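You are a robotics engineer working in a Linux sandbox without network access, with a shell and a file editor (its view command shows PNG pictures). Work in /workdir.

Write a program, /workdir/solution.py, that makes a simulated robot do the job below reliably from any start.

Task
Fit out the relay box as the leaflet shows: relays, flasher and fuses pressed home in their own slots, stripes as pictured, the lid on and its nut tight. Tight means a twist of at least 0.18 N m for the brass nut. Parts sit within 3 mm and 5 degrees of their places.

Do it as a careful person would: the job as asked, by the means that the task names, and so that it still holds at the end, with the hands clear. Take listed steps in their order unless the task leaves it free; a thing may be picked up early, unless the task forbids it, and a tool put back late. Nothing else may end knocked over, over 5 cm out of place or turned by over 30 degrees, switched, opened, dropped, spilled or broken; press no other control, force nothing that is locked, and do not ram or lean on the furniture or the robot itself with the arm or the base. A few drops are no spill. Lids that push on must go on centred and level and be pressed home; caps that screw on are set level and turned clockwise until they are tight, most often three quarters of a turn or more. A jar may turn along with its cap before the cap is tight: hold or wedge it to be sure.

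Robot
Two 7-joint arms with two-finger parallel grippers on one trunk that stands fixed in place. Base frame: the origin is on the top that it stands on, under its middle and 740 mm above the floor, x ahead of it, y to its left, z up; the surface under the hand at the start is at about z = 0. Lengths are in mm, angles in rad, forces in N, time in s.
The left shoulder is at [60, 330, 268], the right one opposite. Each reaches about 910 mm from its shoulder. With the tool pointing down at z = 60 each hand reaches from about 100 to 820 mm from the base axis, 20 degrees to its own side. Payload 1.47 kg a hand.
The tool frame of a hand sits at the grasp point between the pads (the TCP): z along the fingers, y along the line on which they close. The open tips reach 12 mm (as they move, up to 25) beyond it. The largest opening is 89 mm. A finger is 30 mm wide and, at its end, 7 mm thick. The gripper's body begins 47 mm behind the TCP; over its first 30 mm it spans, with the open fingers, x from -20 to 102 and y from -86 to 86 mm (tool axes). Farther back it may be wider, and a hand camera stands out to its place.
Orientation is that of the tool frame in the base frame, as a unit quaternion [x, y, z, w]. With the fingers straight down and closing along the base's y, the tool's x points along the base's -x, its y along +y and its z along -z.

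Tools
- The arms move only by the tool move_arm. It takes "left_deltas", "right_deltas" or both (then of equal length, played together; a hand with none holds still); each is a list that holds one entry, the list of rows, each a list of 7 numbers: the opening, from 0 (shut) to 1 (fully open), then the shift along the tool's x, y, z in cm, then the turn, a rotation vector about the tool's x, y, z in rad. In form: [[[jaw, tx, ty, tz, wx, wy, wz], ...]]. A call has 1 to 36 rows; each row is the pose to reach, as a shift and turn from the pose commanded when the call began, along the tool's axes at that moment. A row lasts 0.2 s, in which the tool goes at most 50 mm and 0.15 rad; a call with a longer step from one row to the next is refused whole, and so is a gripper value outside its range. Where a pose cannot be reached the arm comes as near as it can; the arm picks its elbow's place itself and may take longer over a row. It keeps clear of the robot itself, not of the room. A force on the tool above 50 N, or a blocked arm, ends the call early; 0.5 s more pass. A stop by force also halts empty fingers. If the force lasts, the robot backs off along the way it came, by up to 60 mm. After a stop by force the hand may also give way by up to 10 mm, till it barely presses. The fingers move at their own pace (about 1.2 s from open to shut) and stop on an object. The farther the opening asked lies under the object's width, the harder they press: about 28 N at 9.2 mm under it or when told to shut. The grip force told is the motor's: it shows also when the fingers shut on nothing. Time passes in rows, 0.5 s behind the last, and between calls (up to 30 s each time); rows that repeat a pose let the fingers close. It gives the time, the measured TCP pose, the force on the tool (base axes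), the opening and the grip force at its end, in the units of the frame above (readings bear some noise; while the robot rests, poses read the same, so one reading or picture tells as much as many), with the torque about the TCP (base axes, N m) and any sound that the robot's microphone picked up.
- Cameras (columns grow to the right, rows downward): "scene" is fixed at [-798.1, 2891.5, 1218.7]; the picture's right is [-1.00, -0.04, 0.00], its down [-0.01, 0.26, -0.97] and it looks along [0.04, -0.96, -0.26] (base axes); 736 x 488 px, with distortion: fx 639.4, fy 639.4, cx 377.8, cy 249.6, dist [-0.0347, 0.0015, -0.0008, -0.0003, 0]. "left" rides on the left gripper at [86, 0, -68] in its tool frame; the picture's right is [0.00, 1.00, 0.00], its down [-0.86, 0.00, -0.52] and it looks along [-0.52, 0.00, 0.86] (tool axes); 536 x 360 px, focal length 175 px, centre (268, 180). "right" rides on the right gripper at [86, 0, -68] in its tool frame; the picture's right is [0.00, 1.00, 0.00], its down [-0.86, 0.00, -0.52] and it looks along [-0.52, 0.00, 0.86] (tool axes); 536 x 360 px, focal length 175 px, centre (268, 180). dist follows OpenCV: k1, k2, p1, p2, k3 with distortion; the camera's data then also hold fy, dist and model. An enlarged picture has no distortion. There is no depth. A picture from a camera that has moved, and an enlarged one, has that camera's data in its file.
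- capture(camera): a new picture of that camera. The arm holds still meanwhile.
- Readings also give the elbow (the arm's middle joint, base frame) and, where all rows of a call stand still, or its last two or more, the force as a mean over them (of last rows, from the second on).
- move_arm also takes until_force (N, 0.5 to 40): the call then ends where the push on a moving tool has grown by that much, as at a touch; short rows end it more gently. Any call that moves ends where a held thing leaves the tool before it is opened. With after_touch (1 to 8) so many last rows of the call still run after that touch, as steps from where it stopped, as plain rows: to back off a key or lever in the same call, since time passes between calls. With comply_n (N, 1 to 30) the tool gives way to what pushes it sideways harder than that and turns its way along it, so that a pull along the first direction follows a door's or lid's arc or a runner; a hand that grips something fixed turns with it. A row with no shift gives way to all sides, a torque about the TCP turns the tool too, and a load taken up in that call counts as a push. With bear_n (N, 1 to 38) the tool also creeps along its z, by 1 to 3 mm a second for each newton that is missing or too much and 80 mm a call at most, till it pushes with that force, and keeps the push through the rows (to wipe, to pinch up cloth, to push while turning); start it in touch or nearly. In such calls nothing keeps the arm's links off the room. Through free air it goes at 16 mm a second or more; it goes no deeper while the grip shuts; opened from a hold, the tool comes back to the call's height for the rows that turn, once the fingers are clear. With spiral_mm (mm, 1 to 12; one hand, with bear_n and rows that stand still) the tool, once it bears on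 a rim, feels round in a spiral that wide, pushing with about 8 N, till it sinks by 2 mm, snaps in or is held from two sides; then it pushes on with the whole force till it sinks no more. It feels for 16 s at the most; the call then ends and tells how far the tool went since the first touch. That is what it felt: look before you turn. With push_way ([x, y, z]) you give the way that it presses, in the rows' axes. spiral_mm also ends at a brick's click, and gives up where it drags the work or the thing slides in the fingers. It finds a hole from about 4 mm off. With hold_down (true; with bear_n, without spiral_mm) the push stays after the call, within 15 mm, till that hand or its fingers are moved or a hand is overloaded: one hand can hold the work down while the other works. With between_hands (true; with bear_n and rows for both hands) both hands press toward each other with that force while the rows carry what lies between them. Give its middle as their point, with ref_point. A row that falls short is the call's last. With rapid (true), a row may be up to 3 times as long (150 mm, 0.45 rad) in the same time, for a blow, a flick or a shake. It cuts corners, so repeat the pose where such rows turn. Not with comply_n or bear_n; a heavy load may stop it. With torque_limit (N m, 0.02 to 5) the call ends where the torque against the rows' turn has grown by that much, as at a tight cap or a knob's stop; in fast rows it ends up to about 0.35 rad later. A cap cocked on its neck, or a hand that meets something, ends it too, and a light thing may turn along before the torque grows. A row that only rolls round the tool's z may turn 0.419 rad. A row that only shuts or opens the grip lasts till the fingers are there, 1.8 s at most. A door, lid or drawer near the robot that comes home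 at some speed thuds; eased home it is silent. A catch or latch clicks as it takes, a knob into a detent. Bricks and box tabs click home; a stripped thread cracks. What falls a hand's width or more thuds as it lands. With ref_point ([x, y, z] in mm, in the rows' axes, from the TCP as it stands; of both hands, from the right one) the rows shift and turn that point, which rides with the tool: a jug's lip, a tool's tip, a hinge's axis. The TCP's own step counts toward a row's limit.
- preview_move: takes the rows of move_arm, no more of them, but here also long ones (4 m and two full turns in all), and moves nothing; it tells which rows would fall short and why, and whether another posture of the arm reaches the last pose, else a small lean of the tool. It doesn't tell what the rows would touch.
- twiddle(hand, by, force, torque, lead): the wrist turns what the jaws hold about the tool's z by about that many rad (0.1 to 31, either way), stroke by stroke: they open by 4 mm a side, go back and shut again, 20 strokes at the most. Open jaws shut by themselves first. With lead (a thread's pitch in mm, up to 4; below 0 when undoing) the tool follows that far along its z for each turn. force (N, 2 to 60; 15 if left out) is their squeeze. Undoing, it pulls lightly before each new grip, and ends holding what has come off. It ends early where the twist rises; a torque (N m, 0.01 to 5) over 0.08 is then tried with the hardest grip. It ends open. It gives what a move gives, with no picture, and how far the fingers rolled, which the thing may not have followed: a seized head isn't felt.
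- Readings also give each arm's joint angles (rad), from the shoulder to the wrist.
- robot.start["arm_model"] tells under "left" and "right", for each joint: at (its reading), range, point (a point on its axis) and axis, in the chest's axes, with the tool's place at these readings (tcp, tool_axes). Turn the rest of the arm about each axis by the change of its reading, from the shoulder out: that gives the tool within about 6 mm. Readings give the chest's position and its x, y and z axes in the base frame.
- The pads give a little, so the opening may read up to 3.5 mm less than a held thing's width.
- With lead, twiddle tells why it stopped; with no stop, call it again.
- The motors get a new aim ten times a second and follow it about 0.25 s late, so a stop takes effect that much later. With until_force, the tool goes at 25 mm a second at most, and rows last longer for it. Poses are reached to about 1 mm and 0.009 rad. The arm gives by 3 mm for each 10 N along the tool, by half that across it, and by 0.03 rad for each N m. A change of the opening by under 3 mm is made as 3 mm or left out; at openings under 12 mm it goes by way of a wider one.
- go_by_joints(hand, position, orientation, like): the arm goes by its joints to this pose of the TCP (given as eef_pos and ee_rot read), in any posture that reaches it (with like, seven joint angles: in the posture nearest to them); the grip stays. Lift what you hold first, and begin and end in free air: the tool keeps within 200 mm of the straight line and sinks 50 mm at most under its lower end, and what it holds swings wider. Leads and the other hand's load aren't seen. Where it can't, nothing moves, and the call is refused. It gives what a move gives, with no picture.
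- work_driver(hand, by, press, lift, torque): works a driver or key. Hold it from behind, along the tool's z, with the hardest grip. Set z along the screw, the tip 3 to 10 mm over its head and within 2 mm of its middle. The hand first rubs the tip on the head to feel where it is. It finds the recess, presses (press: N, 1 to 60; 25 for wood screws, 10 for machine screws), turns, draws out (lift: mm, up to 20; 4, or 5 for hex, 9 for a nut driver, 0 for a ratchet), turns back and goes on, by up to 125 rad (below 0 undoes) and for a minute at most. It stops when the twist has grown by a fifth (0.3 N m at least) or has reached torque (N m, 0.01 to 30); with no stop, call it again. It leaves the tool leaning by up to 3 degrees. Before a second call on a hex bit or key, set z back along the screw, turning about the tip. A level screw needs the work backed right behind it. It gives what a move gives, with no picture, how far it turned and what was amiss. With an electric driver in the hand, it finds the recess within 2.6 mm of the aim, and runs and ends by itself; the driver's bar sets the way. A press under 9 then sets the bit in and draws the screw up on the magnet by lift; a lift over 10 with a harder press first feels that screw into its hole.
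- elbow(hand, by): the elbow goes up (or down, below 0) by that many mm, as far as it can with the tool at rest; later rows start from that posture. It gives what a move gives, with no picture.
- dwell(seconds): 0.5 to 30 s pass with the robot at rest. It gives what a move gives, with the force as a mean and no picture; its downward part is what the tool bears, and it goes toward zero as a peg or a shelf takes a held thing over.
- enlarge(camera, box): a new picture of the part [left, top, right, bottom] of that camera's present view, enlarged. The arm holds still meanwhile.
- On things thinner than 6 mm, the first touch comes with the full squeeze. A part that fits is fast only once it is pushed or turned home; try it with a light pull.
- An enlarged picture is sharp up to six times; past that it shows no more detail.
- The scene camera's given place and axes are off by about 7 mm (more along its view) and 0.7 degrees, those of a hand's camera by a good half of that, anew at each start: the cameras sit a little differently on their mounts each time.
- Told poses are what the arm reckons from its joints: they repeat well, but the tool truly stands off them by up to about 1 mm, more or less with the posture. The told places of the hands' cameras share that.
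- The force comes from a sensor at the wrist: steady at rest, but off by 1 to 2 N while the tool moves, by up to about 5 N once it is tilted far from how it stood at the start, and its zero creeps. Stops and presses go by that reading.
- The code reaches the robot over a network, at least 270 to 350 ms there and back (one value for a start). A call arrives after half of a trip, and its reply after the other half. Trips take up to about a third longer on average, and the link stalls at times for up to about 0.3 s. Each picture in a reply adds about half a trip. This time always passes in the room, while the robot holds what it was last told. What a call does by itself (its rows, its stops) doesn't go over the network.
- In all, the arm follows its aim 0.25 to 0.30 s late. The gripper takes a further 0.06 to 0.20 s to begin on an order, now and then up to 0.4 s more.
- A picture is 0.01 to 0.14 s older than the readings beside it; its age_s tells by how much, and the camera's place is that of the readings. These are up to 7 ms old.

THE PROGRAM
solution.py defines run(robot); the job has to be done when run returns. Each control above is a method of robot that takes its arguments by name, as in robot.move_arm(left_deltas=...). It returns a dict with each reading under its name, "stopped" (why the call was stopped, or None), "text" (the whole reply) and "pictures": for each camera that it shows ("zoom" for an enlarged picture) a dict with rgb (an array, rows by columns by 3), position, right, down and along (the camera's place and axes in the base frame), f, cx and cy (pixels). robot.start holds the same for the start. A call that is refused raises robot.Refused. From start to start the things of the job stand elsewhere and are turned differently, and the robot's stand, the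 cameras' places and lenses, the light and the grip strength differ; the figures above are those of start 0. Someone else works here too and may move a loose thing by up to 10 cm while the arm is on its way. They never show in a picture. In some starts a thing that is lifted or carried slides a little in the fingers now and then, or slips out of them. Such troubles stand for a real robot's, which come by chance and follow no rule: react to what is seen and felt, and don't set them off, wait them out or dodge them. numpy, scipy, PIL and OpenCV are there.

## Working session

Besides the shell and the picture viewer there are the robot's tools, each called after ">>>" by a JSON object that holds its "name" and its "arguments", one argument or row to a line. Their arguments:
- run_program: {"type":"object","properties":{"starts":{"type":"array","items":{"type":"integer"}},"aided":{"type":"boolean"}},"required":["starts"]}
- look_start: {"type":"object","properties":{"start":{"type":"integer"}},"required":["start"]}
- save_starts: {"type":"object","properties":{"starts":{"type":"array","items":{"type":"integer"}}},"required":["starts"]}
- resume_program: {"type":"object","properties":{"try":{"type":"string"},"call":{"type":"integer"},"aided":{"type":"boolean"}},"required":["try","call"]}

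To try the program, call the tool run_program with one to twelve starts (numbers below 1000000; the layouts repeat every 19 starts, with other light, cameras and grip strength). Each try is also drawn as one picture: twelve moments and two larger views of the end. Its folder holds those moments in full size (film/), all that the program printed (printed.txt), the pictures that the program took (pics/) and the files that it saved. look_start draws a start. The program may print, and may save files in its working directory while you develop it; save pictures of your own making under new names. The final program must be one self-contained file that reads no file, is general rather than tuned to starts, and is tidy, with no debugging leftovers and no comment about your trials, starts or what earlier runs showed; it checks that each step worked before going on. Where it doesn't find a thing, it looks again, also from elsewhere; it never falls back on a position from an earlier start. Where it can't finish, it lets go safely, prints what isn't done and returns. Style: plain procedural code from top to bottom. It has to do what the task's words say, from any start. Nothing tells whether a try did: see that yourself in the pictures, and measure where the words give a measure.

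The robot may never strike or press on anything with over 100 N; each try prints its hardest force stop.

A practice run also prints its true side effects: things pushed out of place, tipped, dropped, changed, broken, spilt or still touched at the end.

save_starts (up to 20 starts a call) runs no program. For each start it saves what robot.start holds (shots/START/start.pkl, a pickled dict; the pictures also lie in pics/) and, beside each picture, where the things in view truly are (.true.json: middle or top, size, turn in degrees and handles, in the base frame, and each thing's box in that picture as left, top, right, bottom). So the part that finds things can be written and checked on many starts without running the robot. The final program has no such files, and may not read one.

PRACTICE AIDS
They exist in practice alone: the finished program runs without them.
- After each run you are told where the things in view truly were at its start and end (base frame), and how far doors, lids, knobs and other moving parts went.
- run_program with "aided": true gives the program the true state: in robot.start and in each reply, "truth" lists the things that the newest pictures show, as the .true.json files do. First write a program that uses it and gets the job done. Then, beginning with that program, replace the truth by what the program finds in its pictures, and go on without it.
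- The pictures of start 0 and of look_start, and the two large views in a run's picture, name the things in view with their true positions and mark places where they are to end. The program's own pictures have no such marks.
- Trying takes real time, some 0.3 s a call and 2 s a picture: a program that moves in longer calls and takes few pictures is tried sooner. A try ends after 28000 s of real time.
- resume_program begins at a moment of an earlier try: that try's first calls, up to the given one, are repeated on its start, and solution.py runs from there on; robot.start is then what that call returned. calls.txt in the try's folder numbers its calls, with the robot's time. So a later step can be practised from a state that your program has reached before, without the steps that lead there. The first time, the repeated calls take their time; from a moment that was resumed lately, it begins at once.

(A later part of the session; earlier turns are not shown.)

```bash
cd /workdir && cat dev/p4_find.py dev/p5_move.py
```

```text
# ---------------------------------------------------------------- finding parts

def middle(shape, T):
    return apply(T, (0, 0, shape["height"] / 2))


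def place_of(part):
    return middle(part["shape"], part["T"])


def parts_near(point, reach):
    known = S["loose"] + [part for part in S["fitted"] if part["shape"] is not LID]
    return [part for part in known if norm((place_of(part) - point)[:2]) < reach
            and abs(place_of(part)[2] - point[2]) < 30]


def forget(*parts):
    for name in ("loose", "hints"):
        S[name] = [part for part in S[name] if all(part is not gone for gone in parts)]


def hsv_of(view):
    balanced = cv2.GaussianBlur(view["rgb"], (0, 0), 0.8) / S["white"][view["hand"]]
    return cv2.cvtColor(balanced.astype("f4"), cv2.COLOR_RGB2HSV)


def paint_match(hsv, paint):
    hue, tolerance, pale, vivid, dark, bright = paint
    h, s, v = np.moveaxis(hsv, -1, 0)
    margins = [(tolerance - np.abs(wrapped(h - hue))) / 6,
               (s - pale) / 0.1, (vivid - s) / 0.06, (v - dark) / 0.12, (bright - v) / 0.12]
    return np.clip(np.min(margins, axis=0) + 0.5, 0, 1).astype("f4")


def paint_map(view, kind):
    cache = view["cache"]
    if kind not in cache:
        hsv = hsv_of(view)
        cache[kind] = paint_match(hsv, KINDS[kind][1])
        if kind == "nut":
            cache[kind] = np.maximum(cache[kind], 0.55 * paint_match(hsv, GLARE))
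    return cache[kind]


def paint_share(views, kind, T):
    """How much of the part's body shows its paint, in the view that shows it best."""
    shape, shares = KINDS[kind][0], [0.0]
    points = apply(T, grid(*[(-0.6, 0, 0.6)] * 3) * (*shape["half"], shape["height"] / 2)
                   + (0, 0, shape["height"] / 2))
    for view in views:
        pixels = project(view, inv(camera(view)), points)
        shown = in_picture(view, pixels) & ~hidden(points, camera(view)[:3, 3], view["hide"])
        if shown.sum() > 8:
            shares.append(sample(paint_map(view, kind), pixels[shown]).mean())
    return max(shares)


def peaks(image, least, radius):
    size = 2 * int(radius) + 1
    return np.argwhere((image > least) & (image == cv2.dilate(image, np.ones((size, size)))))


def patches(view, kind):
    """Places where the view may show a part of this kind."""
    if kind == "lid":
        return handle_places(view)
    radius = 10 * view["f"] / norm(camera(view)[:3, 3] - ground_point(view, BOARD_HEIGHT))
    paint = paint_map(view, kind)
    inner, outer = (cv2.GaussianBlur(paint, (0, 0), k * radius) for k in (0.55, 2.2))
    return [resting_point(view, at[::-1]) for at in peaks(inner - outer, 0.16, radius)]


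def hole_places(view, height):
    """Where the view shows small dark holes in a grey face, taken to be at this height."""
    radius = 3.9 * view["f"] / norm(camera(view)[:3, 3] - ground_point(view, height))
    grey = cv2.GaussianBlur(np.log(view["rgb"].mean(2, dtype="f4") + 8), (0, 0), 0.3 * radius)
    size = int(1.8 * radius + 0.5)
    ring = cv2.circle(np.zeros((2 * size + 1,) * 2, "u1"), (size, size), size, 1)
    depth = cv2.GaussianBlur(cv2.erode(grey, ring) - grey, (0, 0), 0.2 * radius)
    painted = cv2.GaussianBlur(paint_map(view, "lid"), (0, 0), 2 * radius) > 0.3
    return [ground_point(view, height, at[::-1]) for at in peaks(depth * painted, 0.2, 2 * radius)]


def handle_places(view):
    """The lid's handle is about as grey as the board; it is sought by its hole and its outline."""
    T = shift(*ground_point(view, BOARD_HEIGHT + LID["pins"]))
    holes = [hole - (0, 0, 5) for hole in hole_places(view, T[2, 3] + LID["height"])]
    steps = span(min(150, 270 * norm((camera(view) - T)[:3, 3]) / view["f"]), 3)
    offsets = grid(steps, steps, [0])
    view = dict(view, hide=[])
    scores = np.max([sweep([view], LID, T @ turn("z", yaw), offsets, 2.5)
                     for yaw in range(0, 180, 6)], axis=0).reshape(len(steps), -1)
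    found = sorted(peaks(scores, 0.25, 8), key=lambda at: -scores[tuple(at)])
    places = [middle(LID, T) + (*steps[at], 0) for at in found[:3]]
    return holes + [place for place in places if all(norm(place - hole) > 14 for hole in holes)]


def ground_point(view, height, pixel=None):
    """Where the ray through a pixel (else through the picture's middle) meets a level plane."""
    pixel = np.array(view["rgb"].shape[1::-1]) / 2 if pixel is None else pixel
    eye = camera(view)
    ray = eye[:3, :3] @ np.r_[(pixel - view["centre"]) / view["f"], 1]
    return eye[:3, 3] + ray * (height - eye[2, 3]) / min(ray[2], -0.05)


def resting_point(view, pixel):
    """Where the middle of a small part is that shows at a pixel, if it rests on something."""
    for height in sorted({B[2, 3] + half[2] for B, half in fixtures()[:-1]}, reverse=True):
        point = ground_point(view, height + 9, pixel)
        if floor_under(point) > height - 1:
            break
    return point


def corners(blocks):
    return np.concatenate([apply(B, grid(*[(-1, 1)] * 3) * half) for B, half in blocks])


def fixtures():
    """The blocks of all that is fixed, with the stud last."""
    covered = any(part["shape"] is LID for part in S["fitted"])
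    cover = placed(LID_SEAT, LID["blocks"]) if covered else []
    return [TABLE, *placed(S["box"], [BOARD, *RACKS, *HOUSING, *cover, *DECK["solid"]])]


def floor_under(point):
    """The height of the highest fixed top under a point."""
    return max(B[2, 3] + half[2] for B, half in fixtures()[:-1]
               if B is TABLE[0] or (np.abs(apply(inv(B), point)) < half)[:2].all())


def off_pedestals(points):
    """How far points are from the axis of the nearer arm."""
    return norm(np.abs(points[..., :2]) - PEDESTALS[0][0][:2, 3], axis=-1)


def about(point, rotation):
    return shift(*point) @ rotation @ shift(*-point)


def level_pose(shape, T):
    """The pose in which the part would rest squarely on what is under it, if T is near one."""
    centre = middle(shape, T)
    up = np.eye(3)[np.abs(T[2, :3]).argmax()]
    if shape["round"] and not up[2]:
        up = unit(T[2, :3] * (1, 1, 0))
    up = T[:3, :3] @ up * np.sign(T[2, :3] @ up)
    T = about(centre, pose(spin(np.cross(up, (0, 0, 1))))) @ T
    lifts = [floor_under(centre + (dx, dy, 0)) - corners(placed(T, shape[body]))[:, 2].min()
             for body in ("solid", "blocks") for dx, dy in grid((-4, 0, 4), (-4, 0, 4))]
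    lift = min(lifts, key=abs)
    return shift(z=lift) @ T if abs(lift) < 6 and up[2] > 0.975 else None


def fit_part(views, kind, T):
    """Fits a part's pose, squarely at rest where the pictures allow that."""
    shape = KINDS[kind][0]
    T, score = refine(views, shape, T, (4, 4, 4, 10, 10, 10))
    level = level_pose(shape, T)
    if level is not None:
        level, level_score = refine(views, shape, level, (4, 4, 0.1, 0.02, 0.02, 10))
        if level_score > 0.87 * score:
            T, score = level, max(score, level_score) + 0.03
    sunk = floor_under(middle(shape, T)) - middle(shape, T)[2]
    paint = paint_share(views, kind, T)
    merit = score * min(1, 0.4 + paint) * (1 if sunk < 0 else 0.8)
    return {"kind": kind, "shape": shape, "T": T, "merit": merit,
            "views": [dict(view, cache={}) for view in views]}


def ray_offsets(view, point, depths, reach):
    """Shifts along the view's ray through a point, and up to reach beside it."""
    along = np.multiply.outer(depths, unit(point - camera(view)[:3, 3]))
    return (along[:, None] + grid(span(reach, 1.5), span(reach, 1.5), [0])).reshape(-1, 3)


def rough_poses(view, kind, point, reach, rests=None):
    """The likeliest ways for a part to lie near a point, as one view has them."""
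    shape, guesses = KINDS[kind][0], []
    depths, reach = (np.arange(-72, 25, 12), 4.5) if shape is LID and not rests else ([0], reach)
    offsets = ray_offsets(view, point, depths, reach)
    paint = cv2.blur(paint_map(view, kind), (9, 9))
    painted = 0.7 + 0.3 * sample(paint, project(view, inv(camera(view)), point + offsets))
    view = dict(view, hide=[])
    for rest, period in shape["rests"][:rests]:
        turned = []
        for yaw in range(0, period, 5 if shape is LID else 10):
            T = shift(*point) @ turn("z", yaw) @ rest @ shift(z=-shape["height"] / 2)
            scores = sweep([view], shape, T, offsets, 1.2) * painted
            turned.append((scores.max(), shift(*offsets[scores.argmax()]) @ T))
        guesses += sorted(turned, key=lambda guess: -guess[0])[:2]
    return sorted(guesses, key=lambda guess: -guess[0])


def sightings(view, kind, thorough):
    """The parts of a kind that one view may show; unless thorough, plugs are taken to stand."""
    rests = None if thorough or kind.endswith(("fuse", "nut")) else 1
    for point in patches(view, kind):
        x, y, _ = apply(inv(S["box"]), point)
        on_box = abs(x) < 68 and abs(y) < 115
        behind = apply(inv(S["leaflet"]), point)
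        if (behind[0] > 0 and abs(behind[1]) < 215 or off_pedestals(point) < 80
                or not thorough and (on_box or abs(y) > 410 or parts_near(point, 12))):
            continue
        rough = rough_poses(view, kind, point, 6, rests)
        if rough[0][0] > 0.3:
            part = max((fit_part([view], kind, T) for T in best(rough, 3)),
                       key=lambda part: part["merit"])
            if part["merit"] > 0.42:
                yield part


def locate(views, kind, point):
    """Finds a part, lying or leaning in any way, that the first view shows near a point."""
    shape, fits = KINDS[kind][0], []
    rough = best(rough_poses(views[0], kind, point, 9), 10)
    offsets = ray_offsets(views[0], point, span(30, 1.5), 1.5)
    for angle in (0, 18):
        leans = [turn("z", way) @ turn("x", angle) @ turn("z", -way)
                 for way in range(0, 360 if angle else 1, 45)]
        guesses = [slid(views, shape, about(middle(shape, T), lean) @ T, offsets)
                   for T in rough for lean in leans]
        fits += [fit_part(views, kind, T) for T in best(guesses, 5)]
        found = max(fits, key=lambda part: part["merit"])
        if found["merit"] > 0.8:
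            break
    return found


def find_leaflet(views):
    offsets = grid(span(60, 4), span(160, 4), [0]) @ S["box"][:3, :3].T
    guesses = [slid(views, LEAFLET, S["box"] @ shift(150, 0, -DECK_HEIGHT) @ turn("z", yaw),
                    offsets, 3) for yaw in span(9, 1.5)]
    return refine(views, LEAFLET, best(guesses, 1)[0], (5, 5, 1, 0.1, 1, 2), reaches=(4, 3, 2))


# ---------------------------------------------------------------- room to move

FULL_OPENING = 88.9
PALM = [block((-36, 36), (-52, 52), (-150, -46)), block((72, 112), (-13, 13), (-102, -65)),
        block((36, 72), (-13, 13), (-125, -80)), block((-58, -30), (-18, 18), (-125, -80)),
        block((-60, 60), (-60, 60), (-330, -150))]


def tip_depth(opening):
    """How far the finger tips reach beyond the TCP."""
    return np.sqrt(54.7 ** 2 - (opening / 2 - 9.45) ** 2) - 30


def gripper(opening):
    """The hand's blocks in its tool frame; the fingers thicken in steps toward the palm."""
    steps = ((15, 7, 0), (10, 13.5, 9.5), (14, 26, 41), (14, 38, 48), (14, 50, 55))
    return [block((-half, half), (side * opening / 2, side * (opening / 2 + thick)),
                  (-47, tip_depth(opening) - back))
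            for half, thick, back in steps for side in (-1, 1)] + PALM


def clearance(blocks, poses, around):
    """For each pose, the blocks' least gap to those around, or a bit less; below 0 they overlap."""
    if len(poses) > 100:
        return np.concatenate([clearance(blocks, poses[k:k + 100], around)
                               for k in range(0, len(poses), 100)])
    (A, a), (B, b) = stacked(blocks), stacked(around)
    A, a = (np.array(poses)[:, None] @ A).reshape(-1, 4, 4), np.tile(a, (len(poses), 1))
    centres = (A[None, :, :3, 3] - B[:, None, :3, 3]) @ B[:, :3, :3]
    gaps = norm((np.abs(centres) - b[:, None]).clip(0), axis=2).T - norm(a, axis=1)[:, None]
    i, j = np.nonzero(gaps < 16)
    R = B[j, :3, :3].swapaxes(1, 2) @ A[i, :3, :3]
    t = (B[j, None, :3, 3] - A[i, None, :3, 3]) @ A[i, :3, :3]
    own = np.broadcast_to(np.eye(3), R.shape)
    crossed = np.cross(own[:, :, None], R[:, None]).reshape(-1, 9, 3)
    axes = unit(np.concatenate([own, R, crossed + (1e-5, 0, 0)], axis=1))
    apart = (np.abs(axes @ t.swapaxes(1, 2)) - np.abs(axes) @ a[i, :, None]
             - np.abs(axes @ R.swapaxes(1, 2)) @ b[j, :, None])
    gaps[i, j] = apart.max(axis=(1, 2), initial=-99)
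    return gaps.reshape(len(poses), -1).min(1)


def hand_blocks(hand, opening=None):
    """The blocks of a hand and of what it holds, in its tool frame."""
    held = S["held"][hand]
    if held:
        return gripper(held["width"]) + placed(inv(held["grip"]), held["shape"]["blocks"])
    return gripper(S["opening"][hand] if opening is None else opening)


def robot_blocks(hand):
    """What the hand must keep clear of on the robot itself."""
    return PEDESTALS + placed(tcp(other(hand)), hand_blocks(other(hand)))


def obstacles(but=None):
    """The blocks of everything on the table."""
    blocks = fixtures() + placed(S["box"], CLUTTER) + placed(S["leaflet"], LEAFLET["blocks"])
    for part in S["loose"] + S["fitted"]:
        if part is not but:
            blocks += placed(part["T"], part["shape"]["blocks"])
    return blocks


def wrist_roll(hand, T):
    """Roughly how far the wrist is rolled from the middle of its range (degrees)."""
    x, y = T[:2, 3] - S["arms"][hand]["point"][0][:2]
    return wrapped(heading(T) - np.degrees(np.arctan2(y, x)))


def wrist_end(hand, path):
    """Roughly how far from its middle the last joint is at the end of a path (degrees)."""
    rolls = [wrist_roll(hand, T) for T in (S["aim"][hand], *path)]
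    return abs(np.degrees(S["reading"][hand + "_joint angles"][6])
               + wrapped(np.diff(rolls)).sum() * S["arms"][hand]["axis"][6][2])


def effort(hand, *poses):
    """A cost for rolling the wrist from pose to pose, and for coming near the arm's limits."""
    rolls = np.array([wrist_roll(hand, T) for T in (S["aim"][hand], *poses)])
    wrists = np.array([apply(T, (0, 0, -269)) for T in poses]) - S["reading"]["chest position"]
    stretch, apart = (norm(wrists - S["arms"][each]["point"][0], axis=1)
                      for each in (hand, other(hand)))
    return (np.abs(np.diff(rolls)).sum() / 600 + (np.abs(rolls[1:]) - 140).clip(0).sum() / 60
            + (np.abs(stretch - 460) - 250).clip(0).sum() / 8 + (210 - apart).clip(0).sum() / 25
            + (190 - norm(wrists[:, :2], axis=1)).clip(0).sum() / 50)


# ---------------------------------------------------------------- moving

POSTURE = [-0.35, -0.55, -0.15, 2.2, -0.1, 1.5, 0.0]
DETOURS = [(0, 0), (140, 0), (190, 0), (240, 0), (140, 90), (240, 90), (290, 0), (190, 200),
           (330, 130)]


def call(control, **arguments):
    try:
        reply = getattr(S["robot"], control)(**arguments)
    except S["robot"].Refused as refusal:
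        raise Trouble("the robot refused a call (%s)" % refusal)
    S["snaps"] += "snap" in reply["text"].partition("heard:")[2]
    if "left_eef_pos" in reply:
        S["reading"] = reply
    return reply


def tcp(hand):
    reading = S["reading"]
    return pose(Rotation.from_quat(reading[hand + "_ee_rot"]).as_matrix(),
                reading[hand + "_eef_pos"])


def width(hand):
    return S["reading"][hand + "_grip_width"]


def force(hand):
    return np.array(S["reading"][hand + "_force"])


def side_of(hand):
    return 1 - 2 * HANDS.index(hand)


def other(hand):
    return HANDS[1 - HANDS.index(hand)]


def line(A, B, laps=0, step=45, bow=0):
    """Poses from A to B; laps adds full rolls about the tool's z, and bow a swerve ahead."""
    z = A[:3, :3].T @ B[:3, 2]
    swing = unit(np.cross((0, 0, 1), z)) * np.arccos(np.clip(z[2], -1, 1))
    roll = rotvec(spin(-swing) @ A[:3, :3].T @ B[:3, :3])[2] + 2 * np.pi * laps
    way = (B - A)[:3, 3]
    count = int(max((norm(way) + 4 * bow) / step, (norm(swing) + abs(roll)) / 0.145)) + 1
    return [pose(A[:3, :3] @ spin(swing * t) @ spin((0, 0, roll * t)),
                 A[:3, 3] + way * t + (4 * bow * t * (1 - t), 0, 0))
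            for t in np.arange(1, count + 1) / count]


def rows_for(hand, path):
    """The rows for a path; their turns run on past half a turn without a jump."""
    jaw, rows, w = min(1, S["opening"][hand] / FULL_OPENING), [], np.zeros(3)
    for T in path:
        D = inv(S["aim"][hand]) @ T
        axis = unit(rotvec(D))
        w = rotvec(D) + axis * 2 * np.pi * round(axis @ (w - rotvec(D)) / (2 * np.pi))
        rows.append([float(v) for v in (jaw, *D[:3, 3] / 10, *w)])
    return {hand + "_deltas": [rows]}


def play(hand, path, opening=None, **options):
    """Takes the tool through the poses; tells whether it went unhindered."""
    if opening is not None and not S["held"][hand]:
        S["opening"][hand] = opening
    for k in range(0, len(path), 21):
        piece = path[k:k + 21]
        stopped = call("move_arm", **rows_for(hand, piece), **options)["stopped"]
        miss = inv(piece[-1]) @ tcp(hand)
        miss = np.r_[miss[:3, 3], rotvec(miss)]
        close = not stopped and norm(miss[:3]) < 1.3 and norm(miss[3:]) < 0.012
        S["aim"][hand] = piece[-1] @ small(0.3 * miss) if close else tcp(hand)
        check_hold(hand)
        if stopped:
            return False
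    return True


def leave(part, T):
    """Notes about where a part has been left; it is the first of its kind to be sought."""
    S["loose"].append(dict(part, T=T, merit=2, views=[]))


def check_hold(hand):
    held = S["held"][hand]
    if held and width(hand) < held["width"] - 6:
        S["held"][hand], T = None, tcp(hand) @ inv(held["grip"])
        lowest = corners(placed(T, held["shape"]["blocks"]))[:, 2].min()
        leave(held, shift(z=floor_under(middle(held["shape"], T)) - lowest) @ T)
        raise Trouble("the %s slipped out of the fingers" % held["kind"])


def move(hand, T, opening=None, step=45, **options):
    return play(hand, line(S["aim"][hand], T, step=step), opening, **options)


def advance(hand, distance, opening=None, step=45, **options):
    """Moves the tool along its own axis."""
    return move(hand, S["aim"][hand] @ shift(z=distance), opening, step, **options)


def set_jaws(hand, opening):
    play(hand, [S["aim"][hand]], opening)
    return width(hand)


def shortfall(hand, path):
    """Why the arm could not follow the path, if it could not."""
    reply = call("preview_move", **rows_for(hand, path[::-1 - len(path) // 34][::-1]))
    return None if "every row is in reach" in reply else reply["text"]


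def route(hand, T, opening=None, then=()):
    """A free way to T, if there is one and the hand can go on from there through then; else None.

    It rises straight up, crosses above all loose things, if need be in a bow away from the
    trunk, and comes straight down.
    """
    A, blocks, robot = S["aim"][hand], hand_blocks(hand, opening), robot_blocks(hand)
    onward = [P for ends in zip([T, *then], then) for P in line(*ends)]
    room = min(8, clearance(blocks, [A], robot)[0] - 1)
    if (clearance(blocks, [T], obstacles())[0] < 1
            or clearance(blocks, [T] + onward, robot).min() <= room):
        return None
    around = obstacles() + [UNSEEN]
    ends = {laps: wrist_end(hand, line(A, T, laps)) for laps in (0, 1, -1)}
    for laps in sorted((laps for laps in ends if ends[laps] < 260), key=ends.get):
        faults = []
        for height, bow in DETOURS:
            up, over = (shift(z=max(0, height - P[2, 3])) @ P for P in (A, T))
            rise = line(A, up) + [up] if up[2, 3] > A[2, 3] else []
            fall = [over] + line(over, T) if over[2, 3] > T[2, 3] else []
            path = rise + line(up, over, laps, bow=bow) + fall
            crossing = [up] + line(up, over, laps, 20, bow)
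            if (clearance(blocks, crossing, around).min() > 15
                    and clearance(blocks, path + crossing, robot).min() > room):
                faults.append(shortfall(hand, path + onward))
                if not faults[-1]:
                    return path
                if len(faults) == 5 or "7 at its end" in faults[-1]:
                    break
    return None


def follow(hand, path, opening=None):
    if not play(hand, path, opening) or norm((tcp(hand) - path[-1])[:3, 3]) > 4:
        raise Trouble("the %s hand did not get where it was sent" % hand)


def travel(hand, goals, opening=None):
    """Goes to the first of the poses to which there is a way; tells whether there was one."""
    for T in goals:
        path = route(hand, T, opening)
        if path:
            follow(hand, path, opening)
            return True
    return False


def park(hand):
    """Takes the hand up and out to its own side, from where its camera watches the box.

    The arm's posture drifts as it works, so here it is set back to one with the elbow up.
    """
    side = side_of(hand)
    T = down((320, 520 * side, 340), 210 * side)
    if norm((T - tcp(hand))[:3, 3]) > 5 and not travel(hand, [T], 15):
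        follow(hand, line(S["aim"][hand], shift(z=max(0, 260 - tcp(hand)[2, 3])) @ S["aim"][hand]))
    if norm(np.subtract(S["reading"][hand + "_joint angles"], POSTURE)) > 0.5:
        call("go_by_joints", hand=hand, position=T[:3, 3].tolist(), like=POSTURE,
             orientation=Rotation.from_matrix(T[:3, :3]).as_quat().tolist())
        S["aim"][hand] = tcp(hand)
        check_hold(hand)
    if norm((T - tcp(hand))[:3, 3]) > 15:
        raise Trouble("the %s hand has no way out" % hand)
```

```bash
cd /workdir && cat dev/p6_look.py dev/p7_plan.py
```

```text
# ---------------------------------------------------------------- looking

# Where a hand surveys its own half of the table from: place beside the box, yaw and pitch.
STATIONS = [((55, 230, 370), 25, 17), ((-40, 290, 300), 90, 15), ((-110, 170, 300), 170, 15),
            ((20, 120, 260), 45, 25)]


def screens():
    """The blocks of the hands and of the fitted parts, which may hide things from a camera."""
    blocks = [each for hand in HANDS for each in placed(tcp(hand), gripper(width(hand))[:-4])]
    for part in S["fitted"]:
        blocks += placed(part["T"], part["shape"]["solid"])
    return blocks


def look(hand, point, half):
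    """An enlarged picture that shows at least half mm to each side of the point."""
    lens = S["lens"][hand]
    M = inv(tcp(hand) @ lens["mount"] @ S["mount_error"][hand])
    whole = np.array(lens["rgb"].shape[1::-1])
    size = whole * np.clip(lens["f"] * half / apply(M, point)[2] / whole[1], 1 / 12, 1 / 2)
    centre = np.clip(project(lens, M, point), size, whole - size)
    box = [int(round(v)) for v in (*centre - size, *centre + size)]
    view = make_view(call("enlarge", camera=hand, box=box)["pictures"]["zoom"], hand)
    return dict(view, hide=screens() + (fixtures() if hand in S["boxes"] else []))


def find_box():
    """Seeks the deck, turned any way, in front of the robot."""
    centre = shift(330, 0, DECK_HEIGHT)
    for half in (190, 320):
        for hand in HANDS:
            view = look(hand, centre[:3, 3], half)
            T, score = max((match_deck(view, centre @ turn("z", yaw), half, 2.0)
                            for yaw in range(0, 360, 4)), key=lambda match: match[1])
            if score > 0.35:
                return T
    raise Trouble("the box is not in sight")


def calibrate_camera(hand):
    side, centre, views = side_of(hand), S["box"][:3, 3], []
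    park(other(hand))
    for place, yaw, pitch in (((20, 0, 150), 0, 0), ((0, 40 * side, 190), 80, 0),
                              ((-50, 0, 170), 160, 10), ((40, 170 * side, 310), 45, 15)):
        if travel(hand, [down(centre + place, side * (yaw + more), pitch) for more in (0, 25)]):
            views.append(look(hand, centre, 95))
    S["box"] = S["boxes"][hand] = calibrate(hand, views, S["box"])


def begin(robot):
    """Finds the box and the leaflet, calibrates the cameras and surveys the table."""
    S.update(robot=robot, reading=robot.start, arms=robot.start["arm_model"], aim={}, opening={},
             lens={}, white={}, boxes={}, mount_error={}, held={}, loose=[], hints=[], fitted=[],
             missed=[], used=[], searches=0, snaps=0)
    for hand in HANDS:
        lens = make_view(robot.start["pictures"][hand], hand)
        S["lens"][hand] = dict(lens, mount=inv(tcp(hand)) @ lens["told"])
        S["aim"][hand], S["opening"][hand] = tcp(hand), width(hand)
        S["mount_error"][hand], S["held"][hand] = np.eye(4), None
    for hand in HANDS:
        move(hand, down((380, 270 * side_of(hand), 380), 25 * side_of(hand), 15))
    S["box"] = find_box()
    S["leaflet"] = S["box"] @ shift(110, 0, -DECK_HEIGHT)
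    wide = [look(hand, S["box"][:3, 3], 999) for hand in HANDS]
    for hand in HANDS[::-1]:
        calibrate_camera(hand)
    leaflet, score = find_leaflet(wide)
    if score > 0.3:
        S["leaflet"] = leaflet
    for hand in HANDS:
        survey(hand, STATIONS[0], KINDS)


def survey(hand, station, kinds):
    """Notes the parts that show on the hand's half of the table, and hints of others."""
    (x, y, z), yaw, pitch = station
    side, centre = side_of(hand), S["box"][:3, 3] * (1, 1, 0)
    park(other(hand))
    goals = [down(centre + (x, side * y, z), side * (yaw + more), pitch) for more in (0, 30)]
    if not travel(hand, goals, FULL_OPENING):
        return
    tiles = [(x, y, 125) for x in (-135, 35) for y in (95, 305)]
    if station is not STATIONS[0]:
        tiles += [(-50, 520, 220), (-220, 200, 220)]
    views = (look(hand, centre + (x, side * y, BOARD_HEIGHT), half) for x, y, half in tiles)
    seen = [part for view in views for kind in kinds
            for part in sightings(view, kind, station is not STATIONS[0])]
    for part in sorted(seen, key=lambda part: -part["merit"]):
        if part["merit"] > 0.6 and not parts_near(place_of(part), 14):
            S["loose"].append(part)
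        elif all(each["kind"] != part["kind"] or norm(place_of(each) - place_of(part)) > 30
                 for each in S["loose"] + S["fitted"] + S["hints"]):
            S["hints"].append(dict(part, merit=part["merit"] / 2, views=[]))


def close_views(point, half):
    """Two views of a point, from above and aslant; if need be the hand leans away from the trunk."""
    pairs = [(cost + tilt / 20, about(point, turn("y", tilt)) @ down(point, yaw)
              @ shift(-75, 0, -80 - half), aside)
             for cost, aside in ((0, shift(85)), (0.4, shift(10, 85)), (0.4, shift(10, -85)))
             for yaw in range(0, 360, 30) for tilt in (0, 30)]
    for hand in hands_for(point):
        park(other(hand))
        pairs.sort(key=lambda pair: pair[0] + effort(hand, pair[1], pair[1] @ pair[2]))
        for _, first, aside in pairs[:50]:
            second = first @ aside
            room = clearance(gripper(60), line(first, second), obstacles() + [UNSEEN])
            path = room.min() > 10 and route(hand, first, 60, then=[second])
            if path:
                follow(hand, path, 60)
                view = look(hand, point, half)
                follow(hand, line(first, second))
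                return [view, look(hand, point, half)]
    return None


def hands_for(point):
    return HANDS if point[1] > S["box"][1, 3] - 40 else HANDS[::-1]


def examine(kind, point):
    """Measures a part of this kind near the point, if there is one, and what lies beside it."""
    half = 58 + max(KINDS[kind][0]["half"])
    views = close_views(point, half)
    stale = [part for part in S["loose"] if norm((place_of(part) - point)[:2]) < 55
             and (part["kind"] == kind or views and part["shape"] is not LID)]
    forget(*stale)
    if not views:
        return None
    likely = {part["kind"] for part in stale} | {"nut"} | {name for name in KINDS if "fuse" in name}
    fits = []
    for name in [kind] + [name for name in KINDS if name in likely - {kind}]:
        tried = [place_of(part) for part in fits if part["merit"] > 0.8]
        for pair in (views, views[::-1]):
            places = sorted(patches(pair[0], name), key=lambda place: norm(place - point))
            for place in places[:4] + [point] * (name == kind):
                if (norm((place - point)[:2]) < 1.2 * half and not parts_near(place, 14)
                        and all(norm(place - before) > 14 for before in tried)):
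                    tried.append(place)
                    fits.append(locate(pair, name, place))
    found = []
    for part in sorted(fits, key=lambda part: -part["merit"]):
        if part["merit"] > 0.55 and not parts_near(place_of(part), 12):
            S["loose"].append(part)
            found += [part] * (part["kind"] == kind)
    return min(found, key=lambda part: norm(place_of(part) - point), default=None)


def find(kind):
    """A loose part of this kind, freshly measured; the table is searched again if need be."""
    while True:
        leads = [part for part in S["loose"] + S["hints"] if part["kind"] == kind]
        if leads:
            lead = max(leads, key=lambda part: part["merit"])
            part = examine(kind, place_of(lead))
            forget(lead)
            if part and norm((place_of(part) - place_of(lead))[:2]) > 25:
                part = examine(kind, place_of(part))
            if part:
                return part
        elif S["searches"] < 2 * len(STATIONS):
            S["searches"] += 1
            for hand in HANDS:
                survey(hand, STATIONS[S["searches"] % len(STATIONS)], [kind])
        else:
            raise Trouble("the %s is nowhere to be seen" % kind)


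# ---------------------------------------------------------------- choosing grips
# A grip is the tool's pose in the part's frame.  Choices are weighed by costs.

GAPS = (1.5, 2.5, 4.5)


def tightness(room):
    return 5 * np.exp(-np.maximum(room, -5) / 1.2)


def hold_at(shape, yaw, bite, opening):
    return shift(z=shape["height"] - bite + tip_depth(opening)) @ down((0, 0, 0), yaw)


def holds(shape):
    """The grips in which a part can be fitted: cost, grip and width."""
    for less in (0, 2.5):
        for yaw in shape["holds"]:
            across = 2 * shape["half"][(yaw // 90 + 1) % 2]
            yield 0.2 * less, hold_at(shape, yaw, shape["bite"] - less, across), across


def seatings(hand, shape, grip, across, seat):
    """The turns of its seat into which a part so held can go, each after its cost."""
    seats = [seat @ turn("z", twin) for twin in shape["twins"]]
    tools = [S["box"] @ T @ grip for T in seats]
    room = clearance(gripper(across + 5), tools, obstacles())
    return sorted(((0.3 * tightness(gap) + effort(hand, tool), T)
                   for gap, tool, T in zip(room, tools, seats)), key=lambda way: way[0])


def laid(shape, grip, rest):
    """The part at rest on z = 0, or tipped a little if that spares the tool a steep lean."""
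    tool = rest @ grip
    tip = np.radians(np.clip(lean(tool) - 42, 0, 27))
    T = pose(spin(unit(np.cross(tool[:3, 2], (0, 0, -1))) * tip)) @ rest
    return shift(z=-corners(placed(T, shape["blocks"]))[:, 2].min()) @ T


def pick_costs(part, grips, blocks):
    """Fingers may come nearer to what the part lies on than to what stands beside it.

    The arm will not take its tool close to the pedestals or the mast, and grips that have
    failed before are tried again only late.
    """
    tools = part["T"] @ grips
    points = tools[:, :3, 3]
    room = np.minimum(clearance(blocks, shift(z=2.3) @ tools, obstacles(but=part)),
                      clearance(blocks, grips, part["shape"]["blocks"]))
    barred = np.maximum(112 - off_pedestals(points), 80 - norm(points[:, :2], axis=1))
    costs = tightness(room) + (lean(tools[0]) / 40) ** 2 + barred.clip(0) / 2
    for missed in S["missed"]:
        alike = (norm(points - missed[:3, 3], axis=1) < 10) & (
            np.abs(tools[:, :3, 1] @ missed[:3, 1]) > 0.9)
        costs += alike * np.where(tools[:, :3, 2] @ missed[:3, 2] > 0.98, 2.5, 0.5)
    return costs


def onward_costs(shape, grips, across):
    """The costs of passing a part so held to the other hand, and of setting it down."""
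    fingers = gripper(across)[:-4]
    passing = np.min([1 + cost + tightness(clearance(fingers, grips,
                                                     placed(hold, gripper(wide + 15)[:-4])))
                      for cost, hold, wide in holds(shape) if hold[1, 0] < 0.01], axis=0)
    laying = np.full(len(grips), 99.0)
    for rest in shape["layings"]:
        tools = laid(shape, grips[0], rest) @ grips
        if lean(tools[0]) < 53:
            room = clearance(fingers, shift(z=2.3) @ tools, [TABLE])
            laying = np.minimum(laying, 2.5 + tightness(room) + (lean(tools[0]) / 80) ** 2)
    return passing, laying


def other_grips(part):
    """The best grip for each pinch and slant: cost, grip, width, gap and what follows it."""
    for pinch in part["shape"]["pinches"]:
        for slant in range(0, 360, 15):
            D, across = pinch["T"] @ turn("y", slant), pinch["width"]
            if lean(part["T"] @ D) > 48:
                continue
            x, _, z = (pinch["spots"] @ turn("y", slant)[:3, :3]).T
            places = grid(span(24, 2), z.min() + pinch["cover"] + np.arange(0, 9, 0.75))
            spare = np.minimum(15 - np.abs(x - places[:, :1]), places[:, 1:] - z).max(1)
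            spare -= pinch["cover"] - 1e-6
            grips = np.array([D @ shift(u, 0, depth - tip_depth(across)) for u, depth in places])
            keep = (spare >= 0) & (clearance(gripper(across)[:2], part["T"] @ grips,
                                             fixtures()[:2]) > -0.5)
            if not keep.any():
                continue
            grips, spare = grips[keep], spare[keep]
            picking = np.array([pick_costs(part, grips, gripper(across + 2 * gap)[:-4])
                                for gap in GAPS])
            keep = picking.min(0) < 11
            if not keep.any():
                continue
            grips, spare, picking = grips[keep], spare[keep], picking[:, keep]
            onward = np.array(onward_costs(part["shape"], grips, across))
            costs = picking.min(0) + onward.min(0) + 0.6 * np.exp(-spare / 2)
            k = costs.argmin()
            for flip in (0, 180):
                yield (costs[k] - picking[:, k].min(), grips[k] @ turn("z", flip), across,
                       GAPS[picking[:, k].argmin()], ("pass", "lay")[onward[:, k].argmin()])


def weighed(part, seat, grips):
    """Plans to pick the part up in these grips, with either hand, the best first."""
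    plans = []
    for cost, grip, across, gap, then in grips:
        tool = part["T"] @ grip
        cost += pick_costs(part, grip[None], gripper(across + 2 * gap))[0]
        for rank, hand in enumerate(hands_for(tool[:3, 3])):
            total = cost + 1.2 * rank + effort(hand, tool)
            if then == "fit":
                total += seatings(hand, part["shape"], grip, across, seat)[0][0]
            plans.append({"cost": total, "hand": hand, "grip": grip, "width": across, "gap": gap,
                          "then": then})
    return sorted(plans, key=lambda plan: plan["cost"])


def pick_plans(part, seat):
    """Plans to pick a part up; those in which it can be fitted at once come first, if good."""
    direct = weighed(part, seat, [(cost, grip, across, gap, "fit")
                                  for cost, grip, across in holds(part["shape"]) for gap in GAPS
                                  if lean(part["T"] @ grip) < 58])
    yield from (plan for plan in direct[:8] if plan["cost"] < 2.5)
    yield from sorted(direct + weighed(part, seat, other_grips(part)),
                      key=lambda plan: plan["cost"])[:60]


def easiest(part, seat):
    """The part itself or, if it is hemmed in, a neighbour that is better moved away first."""
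    def cost(part):
        return next(pick_plans(part, seat), {"cost": 99})["cost"]

    if cost(part) < 6.5:
        return part
    near = [each for each in S["loose"] if norm(place_of(each) - place_of(part)) < 55]
    return min(near, key=lambda each: cost(each) + 2.5 * (each is not part))


def meetings(giver, grip, hold):
    """Poses for a part to change hands in, with each tool leaning in from its own side."""
    half = np.arccos(np.clip(grip[:3, 2] @ hold[:3, 2], -1, 1)) / 2
    across = np.sin(half) * side_of(giver)
    R = Rotation.align_vectors([(0, -across, -np.cos(half)), (0, across, -np.cos(half)), (0, 0, 1)],
                               [grip[:3, 2], hold[:3, 2], grip[:3, 0]], [1, 1, 0.01])[0]
    x, y = max(S["box"][0, 3] - 110, 215), S["box"][1, 3]
    for cost, place in ((0, (x, y, 150)), (0.6, (x + 50, y, 210))):
        for yaw in span(40, 20):
            yield cost + abs(yaw) / 100, shift(*place) @ turn("z", yaw) @ pose(R.as_matrix())
```

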